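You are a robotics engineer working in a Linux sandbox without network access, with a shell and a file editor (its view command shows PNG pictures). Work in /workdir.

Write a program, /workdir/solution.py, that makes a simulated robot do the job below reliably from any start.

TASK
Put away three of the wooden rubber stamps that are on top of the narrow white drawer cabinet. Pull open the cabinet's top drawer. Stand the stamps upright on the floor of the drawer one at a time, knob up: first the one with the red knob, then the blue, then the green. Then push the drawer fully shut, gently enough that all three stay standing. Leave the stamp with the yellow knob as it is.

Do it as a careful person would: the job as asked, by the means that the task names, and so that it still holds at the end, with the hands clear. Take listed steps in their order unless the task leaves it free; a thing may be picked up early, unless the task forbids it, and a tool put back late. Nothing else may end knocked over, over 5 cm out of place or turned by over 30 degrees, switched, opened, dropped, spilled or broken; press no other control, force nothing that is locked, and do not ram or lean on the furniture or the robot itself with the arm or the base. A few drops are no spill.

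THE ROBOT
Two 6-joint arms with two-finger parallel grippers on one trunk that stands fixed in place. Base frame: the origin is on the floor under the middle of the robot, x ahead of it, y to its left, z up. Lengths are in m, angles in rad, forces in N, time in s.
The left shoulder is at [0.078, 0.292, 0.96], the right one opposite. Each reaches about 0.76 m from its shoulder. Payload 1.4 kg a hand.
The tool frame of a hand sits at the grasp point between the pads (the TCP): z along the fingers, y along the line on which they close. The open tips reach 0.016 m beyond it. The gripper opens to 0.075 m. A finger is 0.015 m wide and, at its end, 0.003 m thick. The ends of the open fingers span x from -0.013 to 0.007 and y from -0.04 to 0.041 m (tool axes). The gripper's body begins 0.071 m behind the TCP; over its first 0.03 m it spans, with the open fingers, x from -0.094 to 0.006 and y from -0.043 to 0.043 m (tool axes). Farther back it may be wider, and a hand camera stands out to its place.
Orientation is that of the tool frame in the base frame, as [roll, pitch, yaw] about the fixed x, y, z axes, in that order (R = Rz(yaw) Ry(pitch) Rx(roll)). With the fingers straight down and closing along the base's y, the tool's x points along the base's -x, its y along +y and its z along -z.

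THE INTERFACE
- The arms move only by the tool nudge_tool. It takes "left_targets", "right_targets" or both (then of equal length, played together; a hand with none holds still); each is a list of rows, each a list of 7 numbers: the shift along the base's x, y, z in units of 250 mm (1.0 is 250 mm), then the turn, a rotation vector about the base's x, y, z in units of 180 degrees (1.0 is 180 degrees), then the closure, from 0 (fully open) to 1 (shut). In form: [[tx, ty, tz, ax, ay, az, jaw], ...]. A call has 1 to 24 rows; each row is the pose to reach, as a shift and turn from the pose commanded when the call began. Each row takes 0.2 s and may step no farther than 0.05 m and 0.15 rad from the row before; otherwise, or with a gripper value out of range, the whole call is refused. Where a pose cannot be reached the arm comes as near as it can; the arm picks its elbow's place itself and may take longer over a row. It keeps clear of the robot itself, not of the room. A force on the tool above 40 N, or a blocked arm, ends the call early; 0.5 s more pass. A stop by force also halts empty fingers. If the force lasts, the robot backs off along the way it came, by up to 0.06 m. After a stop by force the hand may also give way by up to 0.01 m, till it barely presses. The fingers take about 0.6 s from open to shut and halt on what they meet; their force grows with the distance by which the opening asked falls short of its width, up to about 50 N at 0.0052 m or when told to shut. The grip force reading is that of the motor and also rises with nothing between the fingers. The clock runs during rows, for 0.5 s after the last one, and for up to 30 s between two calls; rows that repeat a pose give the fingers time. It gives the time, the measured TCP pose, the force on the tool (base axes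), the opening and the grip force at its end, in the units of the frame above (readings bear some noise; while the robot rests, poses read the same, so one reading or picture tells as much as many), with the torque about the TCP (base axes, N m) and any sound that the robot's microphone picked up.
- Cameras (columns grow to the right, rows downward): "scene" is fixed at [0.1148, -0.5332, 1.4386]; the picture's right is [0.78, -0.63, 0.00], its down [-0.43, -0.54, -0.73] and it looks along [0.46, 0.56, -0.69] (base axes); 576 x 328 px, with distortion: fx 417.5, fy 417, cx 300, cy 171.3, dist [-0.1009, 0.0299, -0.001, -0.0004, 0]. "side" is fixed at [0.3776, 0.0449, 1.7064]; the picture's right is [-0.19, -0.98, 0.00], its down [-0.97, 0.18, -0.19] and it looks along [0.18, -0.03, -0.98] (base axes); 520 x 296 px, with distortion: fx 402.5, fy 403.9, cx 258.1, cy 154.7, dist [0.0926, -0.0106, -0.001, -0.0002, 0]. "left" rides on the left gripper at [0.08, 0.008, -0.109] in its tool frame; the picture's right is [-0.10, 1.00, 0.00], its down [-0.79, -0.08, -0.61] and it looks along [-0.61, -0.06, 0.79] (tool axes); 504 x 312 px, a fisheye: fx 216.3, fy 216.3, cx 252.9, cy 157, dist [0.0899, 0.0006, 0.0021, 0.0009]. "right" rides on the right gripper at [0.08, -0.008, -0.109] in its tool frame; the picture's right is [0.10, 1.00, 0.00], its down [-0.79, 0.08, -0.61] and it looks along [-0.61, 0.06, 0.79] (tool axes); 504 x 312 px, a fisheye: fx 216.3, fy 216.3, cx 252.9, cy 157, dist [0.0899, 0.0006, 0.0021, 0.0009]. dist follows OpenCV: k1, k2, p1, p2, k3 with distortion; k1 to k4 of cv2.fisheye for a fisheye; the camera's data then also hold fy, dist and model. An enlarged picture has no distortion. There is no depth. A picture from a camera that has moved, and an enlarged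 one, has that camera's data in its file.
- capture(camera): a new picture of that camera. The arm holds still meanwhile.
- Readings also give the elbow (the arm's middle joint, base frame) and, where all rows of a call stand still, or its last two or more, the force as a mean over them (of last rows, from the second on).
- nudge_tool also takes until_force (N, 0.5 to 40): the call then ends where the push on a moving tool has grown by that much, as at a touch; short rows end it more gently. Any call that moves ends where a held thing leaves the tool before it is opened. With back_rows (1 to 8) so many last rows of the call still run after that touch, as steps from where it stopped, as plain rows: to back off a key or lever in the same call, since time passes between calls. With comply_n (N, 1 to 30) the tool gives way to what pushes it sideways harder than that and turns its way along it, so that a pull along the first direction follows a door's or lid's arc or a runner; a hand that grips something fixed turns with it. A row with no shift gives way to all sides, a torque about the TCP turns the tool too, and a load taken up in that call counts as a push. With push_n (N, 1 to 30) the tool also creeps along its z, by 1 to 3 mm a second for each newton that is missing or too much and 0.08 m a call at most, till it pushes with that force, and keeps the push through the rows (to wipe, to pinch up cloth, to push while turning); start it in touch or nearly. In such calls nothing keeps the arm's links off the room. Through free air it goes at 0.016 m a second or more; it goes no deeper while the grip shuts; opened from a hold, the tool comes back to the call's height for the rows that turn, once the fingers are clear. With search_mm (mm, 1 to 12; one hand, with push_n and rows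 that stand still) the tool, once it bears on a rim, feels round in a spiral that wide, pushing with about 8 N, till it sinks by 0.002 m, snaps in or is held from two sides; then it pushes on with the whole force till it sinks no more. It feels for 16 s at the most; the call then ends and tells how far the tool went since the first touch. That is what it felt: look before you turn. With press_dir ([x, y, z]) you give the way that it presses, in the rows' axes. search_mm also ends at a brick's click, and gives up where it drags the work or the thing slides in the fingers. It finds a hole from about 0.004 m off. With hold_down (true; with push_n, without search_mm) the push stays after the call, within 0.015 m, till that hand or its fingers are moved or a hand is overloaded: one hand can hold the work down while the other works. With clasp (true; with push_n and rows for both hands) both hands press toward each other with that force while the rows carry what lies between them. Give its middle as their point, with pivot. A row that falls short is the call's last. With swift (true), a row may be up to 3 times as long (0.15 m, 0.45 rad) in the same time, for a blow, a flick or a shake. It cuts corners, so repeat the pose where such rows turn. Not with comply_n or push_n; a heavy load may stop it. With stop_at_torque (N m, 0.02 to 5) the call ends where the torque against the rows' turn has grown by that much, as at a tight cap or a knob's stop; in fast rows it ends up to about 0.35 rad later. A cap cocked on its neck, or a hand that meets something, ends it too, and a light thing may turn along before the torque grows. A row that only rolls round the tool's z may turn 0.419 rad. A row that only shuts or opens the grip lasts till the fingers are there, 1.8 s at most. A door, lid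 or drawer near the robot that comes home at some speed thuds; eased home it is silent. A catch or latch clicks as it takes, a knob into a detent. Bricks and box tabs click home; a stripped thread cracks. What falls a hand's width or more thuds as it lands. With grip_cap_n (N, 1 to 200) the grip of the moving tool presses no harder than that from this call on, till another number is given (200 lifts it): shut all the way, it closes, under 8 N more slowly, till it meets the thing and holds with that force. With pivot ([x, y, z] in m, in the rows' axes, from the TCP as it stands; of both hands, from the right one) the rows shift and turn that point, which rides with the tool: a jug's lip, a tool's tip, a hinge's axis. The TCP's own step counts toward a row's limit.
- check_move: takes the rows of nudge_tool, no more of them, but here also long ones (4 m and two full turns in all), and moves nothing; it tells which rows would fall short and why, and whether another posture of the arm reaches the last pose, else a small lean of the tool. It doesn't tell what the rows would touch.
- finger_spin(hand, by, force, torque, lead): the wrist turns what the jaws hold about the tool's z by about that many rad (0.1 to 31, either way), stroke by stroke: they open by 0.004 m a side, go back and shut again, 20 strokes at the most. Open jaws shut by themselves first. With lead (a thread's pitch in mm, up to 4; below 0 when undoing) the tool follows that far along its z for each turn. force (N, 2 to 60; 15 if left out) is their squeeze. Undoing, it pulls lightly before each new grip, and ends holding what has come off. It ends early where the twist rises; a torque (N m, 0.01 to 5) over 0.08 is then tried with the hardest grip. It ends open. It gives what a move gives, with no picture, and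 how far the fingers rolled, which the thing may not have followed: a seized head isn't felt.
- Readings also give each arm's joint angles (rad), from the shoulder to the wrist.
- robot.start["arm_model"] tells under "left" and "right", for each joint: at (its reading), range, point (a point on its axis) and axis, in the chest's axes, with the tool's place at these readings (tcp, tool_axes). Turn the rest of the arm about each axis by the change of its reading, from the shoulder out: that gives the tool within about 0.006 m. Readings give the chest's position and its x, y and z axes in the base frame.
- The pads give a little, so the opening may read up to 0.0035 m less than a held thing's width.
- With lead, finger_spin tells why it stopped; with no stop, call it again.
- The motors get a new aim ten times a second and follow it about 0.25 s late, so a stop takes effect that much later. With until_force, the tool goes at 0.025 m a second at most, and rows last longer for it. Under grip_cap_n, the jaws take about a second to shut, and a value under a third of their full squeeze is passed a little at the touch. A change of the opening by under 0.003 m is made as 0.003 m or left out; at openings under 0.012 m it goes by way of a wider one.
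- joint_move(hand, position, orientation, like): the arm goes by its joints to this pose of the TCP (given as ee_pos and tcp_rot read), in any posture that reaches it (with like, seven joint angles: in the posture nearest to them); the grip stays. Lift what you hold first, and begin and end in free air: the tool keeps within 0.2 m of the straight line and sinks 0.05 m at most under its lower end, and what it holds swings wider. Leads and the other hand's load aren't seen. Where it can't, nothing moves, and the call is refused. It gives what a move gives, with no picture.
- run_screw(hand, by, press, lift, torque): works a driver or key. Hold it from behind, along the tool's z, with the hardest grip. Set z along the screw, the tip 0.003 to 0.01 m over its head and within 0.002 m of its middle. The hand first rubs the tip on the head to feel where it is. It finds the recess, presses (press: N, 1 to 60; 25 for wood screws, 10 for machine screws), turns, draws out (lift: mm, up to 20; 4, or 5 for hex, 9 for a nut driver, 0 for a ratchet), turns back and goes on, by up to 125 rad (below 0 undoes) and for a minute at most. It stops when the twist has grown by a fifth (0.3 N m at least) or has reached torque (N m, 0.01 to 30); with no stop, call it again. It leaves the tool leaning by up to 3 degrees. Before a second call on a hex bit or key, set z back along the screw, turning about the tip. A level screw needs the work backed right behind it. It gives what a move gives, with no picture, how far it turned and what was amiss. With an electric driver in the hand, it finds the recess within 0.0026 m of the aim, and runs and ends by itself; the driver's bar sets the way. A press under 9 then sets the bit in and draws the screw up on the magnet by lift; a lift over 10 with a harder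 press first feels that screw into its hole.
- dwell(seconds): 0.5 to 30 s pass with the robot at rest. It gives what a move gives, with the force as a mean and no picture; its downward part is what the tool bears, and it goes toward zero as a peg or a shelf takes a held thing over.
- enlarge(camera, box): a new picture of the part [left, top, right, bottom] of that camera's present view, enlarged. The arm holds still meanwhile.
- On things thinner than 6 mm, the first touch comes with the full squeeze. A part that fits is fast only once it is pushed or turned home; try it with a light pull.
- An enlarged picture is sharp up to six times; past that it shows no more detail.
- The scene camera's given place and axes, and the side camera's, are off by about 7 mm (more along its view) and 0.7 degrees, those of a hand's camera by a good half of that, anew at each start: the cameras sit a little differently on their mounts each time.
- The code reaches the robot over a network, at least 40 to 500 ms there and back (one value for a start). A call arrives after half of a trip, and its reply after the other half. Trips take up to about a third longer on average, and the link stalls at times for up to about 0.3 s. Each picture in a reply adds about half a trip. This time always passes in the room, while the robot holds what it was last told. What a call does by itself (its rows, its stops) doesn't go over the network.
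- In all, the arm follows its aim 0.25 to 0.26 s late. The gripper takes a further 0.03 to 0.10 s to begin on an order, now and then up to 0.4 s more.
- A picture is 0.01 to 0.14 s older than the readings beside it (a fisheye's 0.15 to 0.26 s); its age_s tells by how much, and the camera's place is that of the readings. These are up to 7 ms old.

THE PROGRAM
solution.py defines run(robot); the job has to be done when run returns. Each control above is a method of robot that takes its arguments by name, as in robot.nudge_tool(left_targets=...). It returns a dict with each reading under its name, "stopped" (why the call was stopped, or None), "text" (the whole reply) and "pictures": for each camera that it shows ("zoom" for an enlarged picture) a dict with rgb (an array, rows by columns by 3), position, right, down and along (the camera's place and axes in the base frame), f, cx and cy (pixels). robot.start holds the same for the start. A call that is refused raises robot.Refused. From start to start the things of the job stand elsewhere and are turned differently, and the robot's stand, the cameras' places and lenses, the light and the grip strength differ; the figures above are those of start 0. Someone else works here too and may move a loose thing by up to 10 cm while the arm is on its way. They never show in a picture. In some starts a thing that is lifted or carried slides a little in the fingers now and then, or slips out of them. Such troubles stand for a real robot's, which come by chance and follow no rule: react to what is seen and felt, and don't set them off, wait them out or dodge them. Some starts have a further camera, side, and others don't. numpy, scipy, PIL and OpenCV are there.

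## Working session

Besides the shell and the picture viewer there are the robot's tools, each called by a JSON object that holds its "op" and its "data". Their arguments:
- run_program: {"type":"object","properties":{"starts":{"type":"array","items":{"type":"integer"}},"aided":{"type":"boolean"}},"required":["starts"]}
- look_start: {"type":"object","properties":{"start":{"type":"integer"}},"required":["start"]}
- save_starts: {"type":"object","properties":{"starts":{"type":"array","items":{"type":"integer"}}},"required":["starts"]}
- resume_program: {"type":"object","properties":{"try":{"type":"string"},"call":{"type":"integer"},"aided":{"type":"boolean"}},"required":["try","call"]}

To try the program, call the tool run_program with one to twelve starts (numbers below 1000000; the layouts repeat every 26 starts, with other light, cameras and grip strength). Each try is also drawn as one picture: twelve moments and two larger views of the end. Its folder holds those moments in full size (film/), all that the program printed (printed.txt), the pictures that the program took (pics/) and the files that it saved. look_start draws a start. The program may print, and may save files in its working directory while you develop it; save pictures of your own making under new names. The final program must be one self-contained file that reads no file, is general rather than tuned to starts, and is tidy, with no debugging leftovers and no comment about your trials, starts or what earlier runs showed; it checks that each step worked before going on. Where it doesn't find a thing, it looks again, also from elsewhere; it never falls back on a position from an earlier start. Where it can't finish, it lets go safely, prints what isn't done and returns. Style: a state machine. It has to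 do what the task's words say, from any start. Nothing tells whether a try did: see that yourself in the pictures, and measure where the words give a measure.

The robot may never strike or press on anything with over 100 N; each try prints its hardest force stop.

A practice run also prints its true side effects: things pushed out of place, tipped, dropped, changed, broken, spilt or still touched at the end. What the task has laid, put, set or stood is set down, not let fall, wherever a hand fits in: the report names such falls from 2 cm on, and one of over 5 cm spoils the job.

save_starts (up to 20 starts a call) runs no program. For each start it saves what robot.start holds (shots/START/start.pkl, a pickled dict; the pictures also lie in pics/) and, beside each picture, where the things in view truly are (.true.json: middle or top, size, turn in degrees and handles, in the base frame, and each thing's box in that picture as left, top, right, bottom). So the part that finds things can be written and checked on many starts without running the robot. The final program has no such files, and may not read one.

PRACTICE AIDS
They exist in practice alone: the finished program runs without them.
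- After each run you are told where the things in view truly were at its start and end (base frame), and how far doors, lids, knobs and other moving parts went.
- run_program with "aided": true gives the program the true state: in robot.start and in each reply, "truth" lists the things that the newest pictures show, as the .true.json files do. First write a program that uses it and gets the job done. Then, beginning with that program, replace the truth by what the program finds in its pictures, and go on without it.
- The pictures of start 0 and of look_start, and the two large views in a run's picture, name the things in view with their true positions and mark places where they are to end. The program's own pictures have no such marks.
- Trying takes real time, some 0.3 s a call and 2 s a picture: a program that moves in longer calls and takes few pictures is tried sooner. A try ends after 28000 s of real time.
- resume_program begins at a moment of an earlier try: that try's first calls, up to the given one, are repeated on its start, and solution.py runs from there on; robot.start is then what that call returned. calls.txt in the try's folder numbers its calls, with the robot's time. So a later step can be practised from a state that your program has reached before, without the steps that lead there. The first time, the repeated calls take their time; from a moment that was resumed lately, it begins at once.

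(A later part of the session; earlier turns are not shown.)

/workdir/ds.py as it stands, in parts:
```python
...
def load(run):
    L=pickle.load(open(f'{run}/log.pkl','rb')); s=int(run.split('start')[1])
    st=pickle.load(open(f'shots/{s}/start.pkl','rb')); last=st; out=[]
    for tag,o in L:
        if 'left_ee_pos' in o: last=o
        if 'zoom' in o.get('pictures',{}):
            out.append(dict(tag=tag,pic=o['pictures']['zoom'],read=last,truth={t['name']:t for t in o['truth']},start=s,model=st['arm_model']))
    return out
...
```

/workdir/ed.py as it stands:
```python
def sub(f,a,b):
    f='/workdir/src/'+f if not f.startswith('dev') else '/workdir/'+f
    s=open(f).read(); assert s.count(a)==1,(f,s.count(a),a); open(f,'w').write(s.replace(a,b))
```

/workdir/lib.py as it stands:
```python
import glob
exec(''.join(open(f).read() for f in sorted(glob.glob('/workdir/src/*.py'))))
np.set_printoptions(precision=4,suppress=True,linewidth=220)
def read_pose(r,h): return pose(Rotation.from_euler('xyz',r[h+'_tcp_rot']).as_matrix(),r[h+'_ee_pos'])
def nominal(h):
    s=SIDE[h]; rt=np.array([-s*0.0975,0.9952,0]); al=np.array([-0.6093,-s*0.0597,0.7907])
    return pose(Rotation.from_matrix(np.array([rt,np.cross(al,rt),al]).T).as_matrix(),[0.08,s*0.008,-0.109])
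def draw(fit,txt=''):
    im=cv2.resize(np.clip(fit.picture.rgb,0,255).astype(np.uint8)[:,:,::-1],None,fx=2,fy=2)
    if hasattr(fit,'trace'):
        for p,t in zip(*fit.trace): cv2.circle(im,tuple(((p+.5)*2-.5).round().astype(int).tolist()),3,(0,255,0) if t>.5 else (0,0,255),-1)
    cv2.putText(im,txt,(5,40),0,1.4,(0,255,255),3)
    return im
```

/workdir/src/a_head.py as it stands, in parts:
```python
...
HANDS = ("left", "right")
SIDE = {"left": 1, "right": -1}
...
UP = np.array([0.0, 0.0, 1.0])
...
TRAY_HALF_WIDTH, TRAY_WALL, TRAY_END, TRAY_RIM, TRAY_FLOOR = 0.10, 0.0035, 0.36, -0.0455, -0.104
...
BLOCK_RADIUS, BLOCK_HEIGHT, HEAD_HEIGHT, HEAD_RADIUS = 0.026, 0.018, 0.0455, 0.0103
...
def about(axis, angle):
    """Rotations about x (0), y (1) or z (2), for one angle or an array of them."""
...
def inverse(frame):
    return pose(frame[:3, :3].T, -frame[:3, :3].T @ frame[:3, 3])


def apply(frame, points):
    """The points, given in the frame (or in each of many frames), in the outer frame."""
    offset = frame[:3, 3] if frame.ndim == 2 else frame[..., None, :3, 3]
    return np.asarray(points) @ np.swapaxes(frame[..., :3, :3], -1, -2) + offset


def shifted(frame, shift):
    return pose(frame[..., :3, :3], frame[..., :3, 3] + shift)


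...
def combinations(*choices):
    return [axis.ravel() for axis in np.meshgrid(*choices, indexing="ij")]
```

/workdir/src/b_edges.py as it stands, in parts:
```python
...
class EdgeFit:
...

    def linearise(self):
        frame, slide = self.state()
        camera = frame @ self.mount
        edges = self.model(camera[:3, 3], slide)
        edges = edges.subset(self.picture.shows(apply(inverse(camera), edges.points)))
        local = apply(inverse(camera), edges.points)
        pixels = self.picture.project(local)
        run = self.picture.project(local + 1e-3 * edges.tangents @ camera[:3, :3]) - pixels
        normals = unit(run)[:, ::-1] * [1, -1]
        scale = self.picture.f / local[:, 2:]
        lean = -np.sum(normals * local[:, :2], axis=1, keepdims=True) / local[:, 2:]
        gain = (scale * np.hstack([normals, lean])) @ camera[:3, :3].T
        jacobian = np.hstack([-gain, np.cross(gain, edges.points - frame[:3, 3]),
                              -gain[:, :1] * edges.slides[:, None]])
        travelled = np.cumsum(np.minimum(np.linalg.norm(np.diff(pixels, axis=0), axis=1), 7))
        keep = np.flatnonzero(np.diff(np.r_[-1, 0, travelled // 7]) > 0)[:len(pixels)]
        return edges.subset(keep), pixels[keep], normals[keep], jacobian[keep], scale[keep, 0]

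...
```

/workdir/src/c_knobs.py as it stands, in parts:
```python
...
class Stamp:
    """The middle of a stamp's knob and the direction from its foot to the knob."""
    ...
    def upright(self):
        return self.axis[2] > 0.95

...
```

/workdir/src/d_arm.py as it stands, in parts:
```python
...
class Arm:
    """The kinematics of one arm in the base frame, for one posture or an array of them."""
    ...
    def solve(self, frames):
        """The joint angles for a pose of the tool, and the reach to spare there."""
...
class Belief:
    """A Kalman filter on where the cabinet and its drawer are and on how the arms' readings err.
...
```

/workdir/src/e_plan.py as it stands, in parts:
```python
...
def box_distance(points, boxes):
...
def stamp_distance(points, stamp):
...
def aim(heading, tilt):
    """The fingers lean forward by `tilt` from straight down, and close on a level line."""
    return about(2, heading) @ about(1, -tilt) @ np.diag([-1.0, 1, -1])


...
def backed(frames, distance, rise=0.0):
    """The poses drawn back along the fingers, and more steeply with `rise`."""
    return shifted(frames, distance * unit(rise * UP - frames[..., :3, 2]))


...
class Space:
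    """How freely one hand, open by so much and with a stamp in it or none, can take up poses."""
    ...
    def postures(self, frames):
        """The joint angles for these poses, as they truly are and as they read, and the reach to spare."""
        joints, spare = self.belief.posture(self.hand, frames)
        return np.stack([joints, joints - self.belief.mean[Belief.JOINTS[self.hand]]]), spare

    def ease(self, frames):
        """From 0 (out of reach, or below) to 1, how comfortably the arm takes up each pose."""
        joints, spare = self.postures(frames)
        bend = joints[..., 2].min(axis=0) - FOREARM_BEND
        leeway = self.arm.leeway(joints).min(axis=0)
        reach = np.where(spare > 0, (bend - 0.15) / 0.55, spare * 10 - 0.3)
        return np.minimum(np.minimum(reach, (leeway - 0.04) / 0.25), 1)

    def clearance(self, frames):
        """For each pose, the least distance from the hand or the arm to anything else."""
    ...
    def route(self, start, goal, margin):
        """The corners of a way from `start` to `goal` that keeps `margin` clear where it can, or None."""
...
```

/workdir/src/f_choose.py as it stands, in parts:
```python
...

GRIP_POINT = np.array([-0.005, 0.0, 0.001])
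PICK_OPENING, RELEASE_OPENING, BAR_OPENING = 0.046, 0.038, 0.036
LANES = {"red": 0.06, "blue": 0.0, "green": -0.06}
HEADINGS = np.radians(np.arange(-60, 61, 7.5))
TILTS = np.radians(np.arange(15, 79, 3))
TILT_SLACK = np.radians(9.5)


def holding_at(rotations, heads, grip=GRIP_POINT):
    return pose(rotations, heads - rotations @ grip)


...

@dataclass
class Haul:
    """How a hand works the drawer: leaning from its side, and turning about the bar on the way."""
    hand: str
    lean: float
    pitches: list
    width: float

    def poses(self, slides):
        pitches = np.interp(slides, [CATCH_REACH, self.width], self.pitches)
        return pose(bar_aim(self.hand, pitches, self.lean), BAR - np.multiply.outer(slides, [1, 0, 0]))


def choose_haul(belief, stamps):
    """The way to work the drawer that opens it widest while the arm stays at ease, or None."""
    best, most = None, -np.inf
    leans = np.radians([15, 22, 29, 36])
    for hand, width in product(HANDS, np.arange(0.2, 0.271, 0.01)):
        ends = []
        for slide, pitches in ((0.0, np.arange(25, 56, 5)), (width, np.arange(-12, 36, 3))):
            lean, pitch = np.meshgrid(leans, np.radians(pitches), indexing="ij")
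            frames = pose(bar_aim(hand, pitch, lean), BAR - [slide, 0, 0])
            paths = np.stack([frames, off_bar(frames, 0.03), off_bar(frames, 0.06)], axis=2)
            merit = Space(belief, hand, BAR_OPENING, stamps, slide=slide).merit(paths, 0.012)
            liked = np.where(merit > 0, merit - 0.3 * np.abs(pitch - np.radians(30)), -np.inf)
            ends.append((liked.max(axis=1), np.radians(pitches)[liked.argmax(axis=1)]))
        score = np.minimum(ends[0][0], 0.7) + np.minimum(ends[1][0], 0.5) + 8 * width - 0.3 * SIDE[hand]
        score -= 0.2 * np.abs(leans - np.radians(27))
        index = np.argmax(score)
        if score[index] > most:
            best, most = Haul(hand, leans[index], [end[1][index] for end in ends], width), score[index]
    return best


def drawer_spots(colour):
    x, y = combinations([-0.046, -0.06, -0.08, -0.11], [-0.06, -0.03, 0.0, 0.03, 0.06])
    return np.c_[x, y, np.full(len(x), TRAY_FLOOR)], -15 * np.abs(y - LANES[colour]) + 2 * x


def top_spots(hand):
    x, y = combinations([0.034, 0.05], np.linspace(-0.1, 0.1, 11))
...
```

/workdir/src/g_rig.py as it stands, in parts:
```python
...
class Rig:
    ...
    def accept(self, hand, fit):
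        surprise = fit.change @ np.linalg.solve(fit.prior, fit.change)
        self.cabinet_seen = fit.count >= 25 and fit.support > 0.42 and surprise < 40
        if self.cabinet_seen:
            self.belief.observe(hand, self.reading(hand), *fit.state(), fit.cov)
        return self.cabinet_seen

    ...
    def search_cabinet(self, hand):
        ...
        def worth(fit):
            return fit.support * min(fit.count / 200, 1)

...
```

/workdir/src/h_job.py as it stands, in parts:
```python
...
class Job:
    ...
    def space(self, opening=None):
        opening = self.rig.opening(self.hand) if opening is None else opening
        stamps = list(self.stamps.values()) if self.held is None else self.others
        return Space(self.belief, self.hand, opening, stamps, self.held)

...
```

```bash
cd /workdir; export OMP_NUM_THREADS=1; python3 sm.py 016; tail -12 runs/016_start104/log.txt | cut -c1-220; cat > t15.py <<'E'
from show import *
def belief_of(run,i=-1):
    L=pickle.load(open(f'runs/{run}/log.pkl','rb')); P=[o for k,o in L if k=='pic']
    st=P[0]['read']
    arms={h:Arm(st['arm_model'][h],st['chest position']) for h in HANDS}
    b=Belief(arms,{h:read_pose(st,h) for h in HANDS})
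    b.mean=P[i]['mean'].copy(); return b
if __name__=='__main__':
  S=lambda x,y:Stamp(np.array([x,y,HEAD_HEIGHT]),UP)
  for run in ['016_start104','013_start0']:
    b=belief_of(run,7); print(run,b.mean[:5],np.degrees(b.mean[5:11]),np.degrees(b.mean[23:29]))
    red=S(0.087,0.108); others=[S(0.035,0.005),S(0.055,-0.067),S(0.227,0)]
    for hand in HANDS:
        tilt,heading=combinations(TILTS,HEADINGS)
        fr=holding_at(aim(heading,tilt),red.head); paths=np.stack([fr,backed(fr,0.03,0.5),backed(fr,0.06,0.5)],axis=1)
        sp=Space(b,hand,PICK_OPENING,others); e=sp.ease(paths).min(1); c=sp.clearance(paths).min(1)
        print(hand,'best ease',e.max())
        for i in np.argsort(-np.minimum(e,c*50))[:6]: print('   ',np.degrees([tilt[i],heading[i]]),e[i].round(2),(c[i]*1000).round(1),np.degrees(sp.postures(fr[i])[0]).round(0).tolist(),sp.postures(fr[i])[1].round(3))
E
python3 t15.py
```

```text
016_start1007 {} F {'pull_drawer': 26} C {'back_off': 7}
016_start104 {'take_handle': 1, 'release_handle': 1, 'gauge_drawer': 1, 'locate': 1, 'approach': 1} F {'pull_drawer': 27} C {}
016_start20019 {} F {'pull_drawer': 28} C {'set_down': 4, 'back_off': 4}
      find_cabinet:5 LOOK r ok=False sup0.89 n296 ch[2.8 146.9 -0.8 0.0] [-2.  -0.1  0.4] slide0.000
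016_start28 {} F {} C {'take_handle': 6}
016_start300121 {} F {} C {'take_handle': 6}
016_start33 {} F {'pull_drawer': 28} C {}
016_start5013 {} F {'pull_drawer': 27} C {'back_off': 7}
016_start654321 {} F {'pull_drawer': 26} C {}
016_start77777 {} F {'pull_drawer': 26} C {}
016_start999001 {} F {'pull_drawer': 23} C {}
   23 t39.6 r n3 d[18.5 -1.2 5.0] at[-296.3 -1.0 -60.9] F[-1 -1  4] w0.0119 c20  
   24 t40.8 r n2 d[0.0 0.0 0.0] at[-295.7 0.4 -60.9] F[ 0 -1  3] w0.0358 c10  
   25 t42.8 r n7 d[-12.0 2.7 69.9] at[-312.9 -0.6 1.3] F[ 0  0 -3] w0.0358 c21  
== gauge_drawer red right 
   26 LOOK r ok=True sup0.94 n171 ch[0.7 -1.7 -1.8 -6.6] [ 0.  -0.1  0. ] slide0.253
== locate red right 
   27 t46.7 r n14 d[247.0 -24.3 152.8] at[-55.4 -22.1 162.7] F[-6 -3  2] w0.0358 c122  
      miss [0.9 0.9 2.1] [ 0.2 -0.2 -0. ]
   28 t47.9 r n2 d[0.0 0.0 0.0] at[-52.9 -21.0 165.3] F[2 1 2] w0.0749 c126  
   29 LOOK r ok=True sup0.91 n323 ch[-1.3 -0.8 -1.5 0.1] [ 0.3 -0.   0.2] slide0.253
   seen b:[35.3 5.8 45.3] ax[-0. -0.  1.] m0.95 s2.3 g:[55.2 -67.4 45.2] ax[-0.01  0.    1.  ] m0.95 s2.3 r:[88.2 109.7 45.6] ax[0. 0. 1.] m0.93 s3.1 y:[226.0 -0.5 45.4] ax[ 0.   -0.01  1.  ] m0.86 s4.1
== approach red right 
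016_start104 [ 0.6695 -0.0323  0.6206 -0.0191  0.253 ] [0. 0. 0. 0. 0. 0.] [-1.8649 -1.5317  1.8844 -4.2792 -1.2918  4.1191]
left best ease -0.41964625280570295
    [78.  -7.5] -0.44 -8.0 [[-20.0, 113.0, 14.0, -24.0, 78.0, -2.0], [-20.0, 113.0, 14.0, -24.0, 78.0, -2.0]] -0.014
    [75.  -7.5] -0.44 -0.7 [[-20.0, 111.0, 14.0, -20.0, 79.0, -3.0], [-20.0, 111.0, 14.0, -20.0, 79.0, -3.0]] -0.014
    [72.  -7.5] -0.45 6.8 [[-20.0, 110.0, 14.0, -15.0, 79.0, -4.0], [-20.0, 110.0, 14.0, -15.0, 79.0, -4.0]] -0.015
    [69.  -7.5] -0.47 7.2 [[-20.0, 109.0, 14.0, -11.0, 79.0, -4.0], [-20.0, 109.0, 14.0, -11.0, 79.0, -4.0]] -0.017
    [ 69. -15.] -0.45 -9.6 [[-18.0, 109.0, 14.0, -12.0, 88.0, -1.0], [-18.0, 109.0, 14.0, -12.0, 88.0, -1.0]] -0.015
    [ 66. -15.] -0.48 -7.5 [[-18.0, 107.0, 14.0, -7.0, 88.0, -1.0], [-18.0, 107.0, 14.0, -7.0, 88.0, -1.0]] -0.018
right best ease -0.9591289824935298
    [78. 30.] -0.96 4.3 [[28.0, 111.0, 14.0, -22.0, 89.0, -0.0], [30.0, 112.0, 12.0, -18.0, 91.0, -4.0]] -0.066
    [75. 30.] -0.97 7.7 [[28.0, 109.0, 14.0, -18.0, 89.0, -0.0], [30.0, 111.0, 12.0, -14.0, 91.0, -4.0]] -0.067
    [78.  22.5] -0.97 14.1 [[30.0, 111.0, 14.0, -22.0, 98.0, 2.0], [32.0, 112.0, 12.0, -18.0, 100.0, -2.0]] -0.067
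    [78.  37.5] -0.98 -5.0 [[26.0, 111.0, 14.0, -22.0, 80.0, -2.0], [28.0, 112.0, 12.0, -18.0, 82.0, -6.0]] -0.068
    [75.  22.5] -0.98 15.8 [[30.0, 109.0, 14.0, -18.0, 98.0, 2.0], [32.0, 111.0, 12.0, -14.0, 100.0, -2.0]] -0.068
    [72. 30.] -0.98 10.6 [[28.0, 108.0, 14.0, -14.0, 89.0, -0.0], [30.0, 110.0, 12.0, -10.0, 91.0, -4.0]] -0.068
013_start0 [ 0.6546 -0.0056  0.6209  0.0276  0.2545] [0. 0. 0. 0. 0. 0.] [ 0.3245 -1.774   2.3915 -4.4915 -1.8394  3.8622]
left best ease 0.5783138604097103
    [69.  -7.5] 0.41 7.2 [[-19.0, 99.0, 35.0, -23.0, 78.0, -5.0], [-19.0, 99.0, 35.0, -23.0, 78.0, -5.0]] 0.009
    [72.  -7.5] 0.47 6.8 [[-19.0, 100.0, 37.0, -28.0, 78.0, -4.0], [-19.0, 100.0, 37.0, -28.0, 78.0, -4.0]] 0.011
    [66.  -7.5] 0.29 7.9 [[-18.0, 99.0, 32.0, -17.0, 79.0, -5.0], [-18.0, 99.0, 32.0, -17.0, 79.0, -5.0]] 0.006
    [75.  0.] 0.29 14.7 [[-21.0, 104.0, 31.0, -29.0, 69.0, -6.0], [-21.0, 104.0, 31.0, -29.0, 69.0, -6.0]] 0.006
    [78.  0.] 0.27 10.5 [[-21.0, 105.0, 31.0, -33.0, 68.0, -5.0], [-21.0, 105.0, 31.0, -33.0, 68.0, -5.0]] 0.006
    [72.  0.] 0.25 20.9 [[-21.0, 103.0, 30.0, -24.0, 69.0, -7.0], [-21.0, 103.0, 30.0, -24.0, 69.0, -7.0]] 0.005
right best ease -0.9379819802619469
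    [78. 30.] -0.94 4.3 [[31.0, 111.0, 14.0, -22.0, 89.0, -0.0], [30.0, 112.0, 11.0, -18.0, 91.0, -4.0]] -0.064
    [75. 30.] -0.94 7.7 [[31.0, 109.0, 14.0, -18.0, 89.0, -0.0], [30.0, 111.0, 11.0, -13.0, 91.0, -4.0]] -0.064
    [78.  22.5] -0.95 14.1 [[32.0, 111.0, 14.0, -22.0, 98.0, 2.0], [32.0, 112.0, 11.0, -17.0, 100.0, -2.0]] -0.065
    [75.  22.5] -0.96 15.8 [[32.0, 109.0, 14.0, -18.0, 98.0, 2.0], [32.0, 111.0, 11.0, -13.0, 100.0, -2.0]] -0.066
    [78.  37.5] -0.96 -5.0 [[29.0, 111.0, 14.0, -22.0, 80.0, -2.0], [28.0, 112.0, 11.0, -17.0, 82.0, -6.0]] -0.066
    [72. 30.] -0.96 10.6 [[31.0, 108.0, 14.0, -14.0, 89.0, -0.0], [30.0, 110.0, 11.0, -9.0, 91.0, -4.0]] -0.066
```

```bash
cd /workdir; export OMP_NUM_THREADS=1; cp -r src old2; python3 - <<'E'
from ed import sub
s=open('src/f_choose.py').read()
head=s[:s.index('def drawer_spots')]
head=head.replace('''GRIP_POINT = np.array([-0.005, 0.0, 0.001])
''','').replace('''TILTS = np.radians(np.arange(15, 79, 3))
TILT_SLACK = np.radians(9.5)
''','').replace("def holding_at(rotations, heads, grip=GRIP_POINT):","def holding_at(rotations, heads, grip):")
tail='''@dataclass
class Manner:
    """A family of poses for taking a stamp by its knob and standing it up."""
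    grip: np.ndarray
    headings: np.ndarray
    tilts: np.ndarray
    greatest_lean: float
    spot_count: int

    def lean_cost(self, level_tilts):
        lean = np.abs(np.subtract.outer(level_tilts, self.tilts))
        return np.where(lean < self.greatest_lean, 4 * lean, np.inf)


# The usual manner, and the fingertips' for a stamp that has toppled or is hard to reach.
MANNERS = (Manner(np.array([-0.005, 0, 0.001]), HEADINGS, np.radians(np.arange(15, 79, 3)), 0.16, 10),
           Manner(np.array([-0.001, 0, 0.008]), np.radians(np.arange(-135, 136, 15)),
                  np.radians(np.arange(-54, 79, 6)), 0.38, 40))


def level_tilt(axes):
    """The tilt of the hand at which a stamp with this axis in the tool frame stands upright."""
    return np.arctan2(-axes[..., 0], -axes[..., 2])


def free_spots(space, colour):
    """Places for a stamp's foot, the best first: in the drawer or, as a stopover, on the top."""
    x, y = combinations([-0.046, -0.06, -0.08, -0.11, -0.14, -0.17], np.linspace(-0.06, 0.06, 5))
    top_x, top_y = combinations([0.04], np.linspace(-0.09, 0.09, 7))
    feet = np.vstack([np.c_[x, y, np.full(len(x), TRAY_FLOOR)], np.c_[top_x, top_y, np.zeros(len(top_x))]])
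    liking = np.r_[2 * x - 15 * np.abs(y - LANES[colour]), 3 * SIDE[space.hand] * top_y - 2.5]
    room = box_distance(feet + HEAD_HEIGHT * UP, space.boxes)
    for stamp in space.stamps:
        room = np.minimum(room, stamp_distance(feet + 0.01 * UP, stamp))
    room = np.minimum((room - BLOCK_RADIUS - 0.002) / 0.012, 1)
    liking = np.where(room > 0, liking + 0.4 * room, -np.inf)
    order = np.argsort(-liking)
    return feet[order], liking[order]


def choose_places(space, colour, manner, held=None):
    """For each of the manner's tilts, the best pose that stands the stamp on a spot, and its score."""
    feet, liking = free_spots(space, colour)
    tilt, spot, heading = combinations(manner.tilts, np.arange(len(feet))[:manner.spot_count], manner.headings)
    rotations = aim(heading, tilt)
    heads = feet[spot] + HEAD_HEIGHT * (UP if held is None else UP + rotations @ held.axis * [1, 1, 0])
    frames = holding_at(rotations, heads, manner.grip if held is None else held.head)
    merit = space.merit(np.stack([frames, shifted(frames, 0.04 * UP)], axis=1), 0.014)
    score = np.where(merit > 0, merit + liking[spot] - 0.1 * np.abs(heading), -np.inf)
    score = score.reshape(len(manner.tilts), -1)
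    best = np.arange(len(score)) * score.shape[1] + score.argmax(axis=1)
    return frames[best], score.max(axis=1)


def choose_pick(belief, colour, stamp, others, hand_in_use):
    """The hand and the pose to take a stamp with, such that it can then be stood up; or None."""
    for manner in MANNERS:
        best, most = None, -np.inf
        tilt, heading = combinations(manner.tilts, manner.headings)
        frames = holding_at(aim(heading, tilt), stamp.head, manner.grip)
        axes = stamp.axis @ frames[:, :3, :3]
        paths = np.stack([frames if stamp.upright else shifted(frames, 0.008 * UP),
                          backed(frames, 0.03, 0.5), backed(frames, 0.06, 0.5)], axis=1)
        for hand in HANDS:
            merit = Space(belief, hand, PICK_OPENING, others).merit(paths, 0.016)
            fit = (merit > 0) & (np.abs(axes[:, 1]) < 0.3) & (stamp.upright or manner is MANNERS[-1])
            if not fit.any():
                continue
            placing = choose_places(Space(belief, hand, RELEASE_OPENING, others), colour, manner)[1]
            onward = np.max(placing - manner.lean_cost(level_tilt(axes)), axis=1)
            awkward = (0.3 * np.abs(tilt - np.radians(38)) + 0.15 * np.abs(heading + 0.3 * SIDE[hand])
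                       + 2 * np.abs(axes[:, 1]))
            score = np.where(fit, 1.5 * merit + onward - awkward + 0.2 * (hand == hand_in_use), -np.inf)
            if score.max() > most:
                best, most = (hand, frames[np.argmax(score)]), score.max()
        if best is not None:
            return best
    return None


def choose_place(space, colour, held):
    """The pose to stand the held stamp up with, or None."""
    for manner in MANNERS:
        near = replace(manner, tilts=level_tilt(held.axis) + manner.greatest_lean * np.linspace(-0.99, 0.99, 7))
        frames, score = choose_places(space, colour, near, held)
        score = score - near.lean_cost(level_tilt(held.axis))
        if np.isfinite(score.max()):
            return frames[np.argmax(score)]
    return None
'''
open('src/f_choose.py','w').write(head+tail)

sub('b_edges.py','''    def linearise(self):''','''    def surprise(self):
        return self.change @ np.linalg.solve(self.prior, self.change)

    def linearise(self):''')
sub('g_rig.py','''        surprise = fit.change @ np.linalg.solve(fit.prior, fit.change)
        self.cabinet_seen = fit.count >= 25 and fit.support > 0.42 and surprise < 40''','''        self.cabinet_seen = fit.count >= 25 and fit.support > 0.42 and fit.surprise() < 40''')
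sub('g_rig.py','''            return fit.support * min(fit.count / 200, 1)''','''            return fit.support * min(fit.count / 200, 1) - 0.003 * fit.surprise()''')
E
sed -n '/The states that put one stamp away/,$p' src/h_job.py | head -5; cat > tp.py <<'E'
from t15 import *
import time
S=lambda x,y,z=0:Stamp(np.array([x,y,HEAD_HEIGHT+z]),UP)
def ht(f):
    z=f[:3,2]; y=f[:3,1]; h=np.arctan2(-y[0],y[1]); t=np.arctan2(z@[np.cos(h),np.sin(h),0],-z[2]); return np.degrees([h,t]).round().astype(int).tolist()
def plan(b,colour,stamp,others):
    t=time.time(); c=choose_pick(b,colour,stamp,others,'right'); t1=time.time()-t
    if c is None: return f'None({t1:.0f}s)'
    hand,g=c; held=Stamp(apply(inverse(g),stamp.head),stamp.axis@g[:3,:3])
    p=choose_place(Space(b,hand,RELEASE_OPENING,others),colour,held)
    if p is None: return 'NOPLACE'
    sp=Space(b,hand,0.02,others,held); r=sp.route(shifted(g,0.017*UP),shifted(p,0.026*UP),0.013)
    return f"{hand[0]}{ht(g)}->{ht(p)}{(apply(p,held.foot)*1000).round().astype(int).tolist()} lean{np.degrees(np.arccos((p[:3,:3]@held.axis)[2].clip(0,1))):.0f} r{r and len(r)} ({t1:.1f}s)"
if __name__=='__main__':
    for run in ['016_start104','013_start0']:
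        b=belief_of(run,7)
        print(plan(b,'red',S(0.087,0.108),[S(0.035,0.005),S(0.055,-0.067),S(0.227,0)]))
        print(plan(b,'blue',S(0.035,0.005),[S(-0.046,0.06,TRAY_FLOOR),S(0.055,-0.067),S(0.227,0)]))
    for run in ['015_start19','015_start22']:
      b=belief_of(run,-5)
      for p in ([0.05,0.05,0.0103],[-0.06,0.0,TRAY_FLOOR+0.0103]):
        for az in range(0,360,45):
            ax=about(2,np.radians(az))[:,0]
            print(run,p[:2],az,plan(b,'red',Stamp(np.array(p)+0.015*ax,ax),[S(0.055,-0.067),S(0.17,0)]))
E
python3 tp.py
```

```text
    # The states that put one stamp away.

    def locate(self):
        colour = self.colour
        last = self.stamps.get(colour)
None(0s)
r[23, 60]->[7, 57][-60, 0, -104] lean3 r2 (0.5s)
l[-7, 63]->[15, 60][-60, 60, -104] lean3 r2 (0.5s)
r[23, 60]->[7, 57][-60, 0, -104] lean3 r2 (1.0s)
015_start19 [0.05, 0.05] 0 None(1s)
015_start19 [0.05, 0.05] 45 None(2s)
015_start19 [0.05, 0.05] 90 None(0s)
015_start19 [0.05, 0.05] 135 l[-30, 60]->[38, -21][-170, 60, -102] lean17 r3 (1.1s)
015_start19 [0.05, 0.05] 180 l[0, 60]->[30, -21][-170, 60, -103] lean9 r4 (2.2s)
015_start19 [0.05, 0.05] 225 r[45, 66]->[-75, -24][-140, 60, -104] lean0 r4 (2.0s)
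015_start19 [0.05, 0.05] 270 None(0s)
015_start19 [0.05, 0.05] 315 None(1s)
015_start19 [-0.06, 0.0] 0 None(2s)
015_start19 [-0.06, 0.0] 45 None(2s)
015_start19 [-0.06, 0.0] 90 l[-75, 24]->[-135, -52][-110, 60, -101] lean21 r2 (2.3s)
015_start19 [-0.06, 0.0] 135 l[-45, 30]->[-135, -53][-110, 60, -104] lean7 r3 (1.3s)
015_start19 [-0.06, 0.0] 180 r[0, 36]->[-75, -54][-170, 60, -104] lean0 r2 (2.1s)
015_start19 [-0.06, 0.0] 225 r[60, 48]->[-75, -42][-170, 60, -102] lean15 r2 (2.4s)
015_start19 [-0.06, 0.0] 270 r[90, 54]->[-75, -36][-140, 60, -104] lean0 r2 (2.1s)
015_start19 [-0.06, 0.0] 315 None(1s)
015_start22 [0.05, 0.05] 0 None(3s)
015_start22 [0.05, 0.05] 45 None(3s)
015_start22 [0.05, 0.05] 90 None(0s)
015_start22 [0.05, 0.05] 135 l[-30, 48]->[60, -33][-110, 30, -102] lean17 r3 (1.6s)
015_start22 [0.05, 0.05] 180 r[0, 66]->[-60, -24][-170, 60, -104] lean0 r4 (2.9s)
015_start22 [0.05, 0.05] 225 r[45, 60]->[-60, -30][-170, 60, -104] lean0 r4 (2.8s)
015_start22 [0.05, 0.05] 270 r[75, 54]->[-60, -36][-140, 60, -102] lean15 r3 (1.2s)
015_start22 [0.05, 0.05] 315 None(2s)
015_start22 [-0.06, 0.0] 0 None(3s)
015_start22 [-0.06, 0.0] 45 None(3s)
015_start22 [-0.06, 0.0] 90 l[-90, 24]->[-135, -52][-60, 60, -103] lean14 r2 (2.7s)
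015_start22 [-0.06, 0.0] 135 l[-45, 30]->[-135, -53][-60, 60, -104] lean7 r2 (1.8s)
015_start22 [-0.06, 0.0] 180 l[0, 18]->[-135, -58][-60, 60, -103] lean14 r4 (2.8s)
015_start22 [-0.06, 0.0] 225 r[60, 48]->[-60, -42][-170, 60, -102] lean15 r2 (2.9s)
015_start22 [-0.06, 0.0] 270 r[90, 54]->[-60, -36][-170, 60, -104] lean0 r2 (2.7s)
015_start22 [-0.06, 0.0] 315 None(3s)
```

```bash
cd /workdir; wc -l src/*.py dev.py; cat src/a_head.py src/d_arm.py
```

```text
  109 src/a_head.py
  293 src/b_edges.py
  196 src/c_knobs.py
  137 src/d_arm.py
  160 src/e_plan.py
  150 src/f_choose.py
  146 src/g_rig.py
  336 src/h_job.py
   54 dev.py
 1581 total
"""Put the red, blue and green stamps away in the top drawer of the white cabinet.

The joints read a centimetre and several degrees off, so every close move is guided by the
hand cameras: the cabinet's edges tell where the hand truly is, the knobs' outlines where the
stamps are. Places are given in the cabinet's frame unless a name says otherwise: its origin is
the middle of the top's front edge, x leads into the cabinet, y to the left and z up.
"""
from collections import Counter
from dataclasses import dataclass, replace
from itertools import product

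import cv2
import numpy as np
from scipy.optimize import least_squares
from scipy.spatial.transform import Rotation

HANDS = ("left", "right")
SIDE = {"left": 1, "right": -1}
ORDER = ("red", "blue", "green")
COLOURS = ORDER + ("yellow",)
UP = np.array([0.0, 0.0, 1.0])

# The cabinet and its top drawer.
HEIGHT, DEPTH, HALF_WIDTH, BOARD = 0.62, 0.40, 0.14, 0.022
FRONT_HALF_WIDTH, FRONT_THICK, FRONT_TOP, FRONT_BOTTOM = 0.1155, 0.018, -0.024, -0.116
DRAWER_PITCH = 0.095
TRAY_HALF_WIDTH, TRAY_WALL, TRAY_END, TRAY_RIM, TRAY_FLOOR = 0.10, 0.0035, 0.36, -0.0455, -0.104
BAR = np.array([-0.041, 0.0, -0.068])
CATCH_REACH, SHUT_GAP = 0.03, 0.005

# A stamp: its block, the stem and the head of its knob as rings (height above the foot, radius),
# and the knobs' paints (hue, its tolerance, least chroma).
BLOCK_RADIUS, BLOCK_HEIGHT, HEAD_HEIGHT, HEAD_RADIUS = 0.026, 0.018, 0.0455, 0.0103
STEM_RINGS = [(0.018, 0.0066), (0.029, 0.0053)]
HEAD_RINGS = [(0.029, 0.0053), (0.038, 0.0088), (0.045, 0.0105), (0.053, 0.0082), (0.056, 0.004)]
PAINT = {"red": (356, 15, 0.27), "blue": (213, 18, 0.2), "green": (137, 45, 0.13),
         "yellow": (45, 8, 0.37)}

# The gripper.
FULL_OPENING = 0.075
FINGER_OUTLINE = np.array([
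    [0.0060, 0.0216, -0.0463], [0.0058, 0.0077, -0.0127], [0.0056, 0.0050, 0.0026],
    [0.0055, 0.0029, 0.0150], [0.0048, 0.0000, 0.0150], [-0.0068, 0.0000, 0.0137],
    [-0.0320, 0.0007, -0.0149]])


# ---------------------------------------------------------------- poses

def unit(v):
    return v / np.maximum(np.linalg.norm(v, axis=-1, keepdims=True), 1e-12)


def turn(rotvec):
    return cv2.Rodrigues(np.asarray(rotvec, float))[0]


def about(axis, angle):
    """Rotations about x (0), y (1) or z (2), for one angle or an array of them."""
    first, second = (axis + 1) % 3, (axis + 2) % 3
    matrix = np.zeros(np.shape(angle) + (3, 3))
    matrix[..., axis, axis] = 1
    matrix[..., first, first] = matrix[..., second, second] = np.cos(angle)
    matrix[..., second, first], matrix[..., first, second] = np.sin(angle), -np.sin(angle)
    return matrix


def pose(rotation, position):
    frame = np.zeros(np.broadcast_shapes(np.shape(rotation)[:-2], np.shape(position)[:-1]) + (4, 4))
    frame[..., :3, :3], frame[..., :3, 3], frame[..., 3, 3] = rotation, position, 1
    return frame


def inverse(frame):
    return pose(frame[:3, :3].T, -frame[:3, :3].T @ frame[:3, 3])


def apply(frame, points):
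    """The points, given in the frame (or in each of many frames), in the outer frame."""
    offset = frame[:3, 3] if frame.ndim == 2 else frame[..., None, :3, 3]
    return np.asarray(points) @ np.swapaxes(frame[..., :3, :3], -1, -2) + offset


def shifted(frame, shift):
    return pose(frame[..., :3, :3], frame[..., :3, 3] + shift)


def stepped(frame, step):
    """The frame shifted by step[:3] and turned about its own origin by step[3:6]."""
    return pose(turn(step[3:6]) @ frame[..., :3, :3], frame[..., :3, 3] + step[:3])


def step_between(start, end):
    rotvec = Rotation.from_matrix(end[:3, :3] @ start[:3, :3].T).as_rotvec()
    return np.r_[end[:3, 3] - start[:3, 3], rotvec]


def straight(start, end, stride):
    """Poses after `start` up to `end`, at most `stride` metres and three times as many radians apart."""
    step = step_between(start, end)
    count = int(max(np.linalg.norm(step[:3]), np.linalg.norm(step[3:]) / 3) / stride) + 1
    return np.array([stepped(start, step * share) for share in np.arange(1, count + 1) / count])


def spread(metres, degrees):
    return np.diag([metres ** 2] * 3 + [np.radians(degrees) ** 2] * 3)


def combinations(*choices):
    return [axis.ravel() for axis in np.meshgrid(*choices, indexing="ij")]


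# ---------------------------------------------------------------- the arms

SHOULDER_OUT, FOREARM_BEND = 0.020, 0.2402
LINKS = np.array([0.264, 0.2522, 0.074])
TCP_FROM_WRIST = np.array([0.044, 0.0, 0.1663])
TOOL_AT_ZERO = np.array([[1.0, 0, 0], [0, 0, 1], [0, -1, 0]])


class Arm:
    """The kinematics of one arm in the base frame, for one posture or an array of them."""

    def __init__(self, model, chest):
        self.root = np.add(chest, [*model["point"][0][:2], model["point"][1][2]])
        self.limits = np.array(model["range"])[[0, 1, 3, 4, 5, 6]]

    def skeleton(self, joints):
        """The places of the elbow, the wrist's first joint and the wrist's centre."""
        pitch = np.cumsum(joints[..., 1:4], axis=-1) - [0, FOREARM_BEND, 0]
        out = SHOULDER_OUT + np.cumsum(LINKS * np.sin(pitch), axis=-1)
        up = np.cumsum(LINKS * np.cos(pitch), axis=-1)
        swing = joints[..., :1]
        return self.root + np.stack([out * np.cos(swing), out * np.sin(swing), up], axis=-1)

    def forward(self, joints):
        rotation = (about(2, joints[..., 0]) @ about(1, joints[..., 1:4].sum(axis=-1))
                    @ about(0, joints[..., 4]) @ about(1, joints[..., 5]) @ TOOL_AT_ZERO)
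        return pose(rotation, self.skeleton(joints)[..., 2, :] + rotation @ TCP_FROM_WRIST)

    def solve(self, frames):
        """The joint angles for a pose of the tool, and the reach to spare there."""
        centre = frames[..., :3, 3] - frames[..., :3, :3] @ TCP_FROM_WRIST - self.root
        swing = np.arctan2(centre[..., 1], centre[..., 0])
        wrist = about(2, -swing) @ frames[..., :3, :3] @ TOOL_AT_ZERO.T
        pitch = np.arctan2(wrist[..., 0, 1], wrist[..., 2, 1]) % (2 * np.pi)
        bend = np.arccos(np.clip(wrist[..., 1, 1], -1, 1))
        roll = np.arctan2(wrist[..., 1, 0], -wrist[..., 1, 2])
        out = np.hypot(centre[..., 0], centre[..., 1]) - SHOULDER_OUT - LINKS[2] * np.sin(pitch)
        up = centre[..., 2] - LINKS[2] * np.cos(pitch)
        span = np.hypot(out, up)
        upper, fore = LINKS[:2]
        elbow = np.arccos(np.clip((span ** 2 - upper ** 2 - fore ** 2) / (2 * upper * fore), -1, 1))
        lift = np.arctan2(out, up) - np.arctan2(fore * np.sin(elbow), upper + fore * np.cos(elbow))
        elbow = elbow + FOREARM_BEND
        joints = np.stack([swing, lift, elbow, pitch - lift - elbow, bend, roll], axis=-1)
        return joints, upper + fore - span

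    def leeway(self, joints):
        return np.minimum(joints - self.limits[:, 0], self.limits[:, 1] - joints).min(axis=-1)


class Belief:
    """A Kalman filter on where the cabinet and its drawer are and on how the arms' readings err.

    An arm has an offset in each joint, one at its tool, and a drift that changes as it moves.
    """
    PLACE, SLIDE = slice(0, 4), 4
    JOINTS = {"left": slice(5, 11), "right": slice(23, 29)}
    TOOL = {"left": slice(11, 17), "right": slice(29, 35)}
    DRIFT = {"left": slice(17, 23), "right": slice(35, 41)}
    DRIFT_SPREAD = spread(0.0025, 0.3)

    def __init__(self, arms, readings):
        self.arms = arms
        self.mean = np.zeros(41)
        self.cov = np.zeros((41, 41))
        self.mean[self.PLACE] = 0.6, 0.03, HEIGHT, 0.0
        for hand in HANDS:
            joints, tool, drift = self.JOINTS[hand], self.TOOL[hand], self.DRIFT[hand]
            offsets = np.diag(np.radians([1.5, 3, 4, 5, 2.5, 3]) ** 2)
            lever = self.jacobian(hand, readings[hand])[:3, joints]
            gain = offsets @ lever.T @ np.linalg.inv(lever @ offsets @ lever.T + 0.005 ** 2 * np.eye(3))
            self.cov[joints, joints] = offsets - gain @ lever @ offsets
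            self.cov[tool, tool] = spread(0.0015, 0.4)
            self.cov[drift, drift] = self.DRIFT_SPREAD

    @property
    def slide(self):
        return float(self.mean[self.SLIDE])

    def assume(self, part, value, sigma):
        """Start afresh on one part of the state."""
        index = np.atleast_1d(np.arange(len(self.mean))[part])
        self.mean[index] = value
        self.cov[index, :] = self.cov[:, index] = 0
        self.cov[index, index] = np.square(sigma)

    def cabinet(self, state=None):
        place = (self.mean if state is None else state)[self.PLACE]
        return pose(about(2, place[3]), place[:3])

    def true_pose(self, hand, reading, state=None):
        state = self.mean if state is None else state
        arm = self.arms[hand]
        joints = arm.solve(reading)[0]
        error = arm.forward(joints + state[self.JOINTS[hand]]) @ inverse(arm.forward(joints))
        tool = stepped(np.eye(4), state[self.TOOL[hand]])
        return stepped(inverse(self.cabinet(state)) @ error @ reading @ tool, state[self.DRIFT[hand]])

    def posture(self, hand, frames):
        """The true joint angles that put the hand at these poses, and the reach to spare."""
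        tool = stepped(np.eye(4), self.mean[self.TOOL[hand]])
        undrifted = stepped(frames, -self.mean[self.DRIFT[hand]])
        return self.arms[hand].solve(self.cabinet() @ undrifted @ inverse(tool))

    def reading_for(self, hand, frames):
        return self.arms[hand].forward(self.posture(hand, frames)[0] - self.mean[self.JOINTS[hand]])

    def jacobian(self, hand, reading):
        here = self.true_pose(hand, reading)
        nudged = self.mean + 1e-5 * np.eye(len(self.mean))
        steps = [step_between(here, self.true_pose(hand, reading, state)) for state in nudged]
        return np.vstack([np.transpose(steps) / 1e-5, np.eye(len(self.mean))[self.SLIDE]])

    def doubt(self, hand, reading):
        """The covariance of the hand's pose and the drawer's slide."""
        jacobian = self.jacobian(hand, reading)
        return jacobian @ self.cov @ jacobian.T + 1e-10 * np.eye(7)

    def moved(self, hand, step):
        distance = np.linalg.norm(step[:3]) + 0.15 * np.linalg.norm(step[3:])
        kept, drift = np.exp(-distance / 0.25), self.DRIFT[hand]
        self.mean[drift] *= kept
        self.cov[drift, :] *= kept
        self.cov[:, drift] *= kept
        self.cov[drift, drift] += (1 - kept ** 2) * self.DRIFT_SPREAD

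    def observe(self, hand, reading, frame, slide, cov):
        """Take over a pose and a slide that were fitted with this belief as their prior."""
        jacobian, doubt = self.jacobian(hand, reading), self.doubt(hand, reading)
        gain = self.cov @ jacobian.T @ np.linalg.inv(doubt)
        for _ in range(3):
            miss = np.r_[step_between(self.true_pose(hand, reading), frame), slide - self.slide]
            self.mean = self.mean + gain @ miss
        self.cov = self.cov - gain @ (doubt - cov) @ gain.T
        self.cov = (self.cov + self.cov.T) / 2
```

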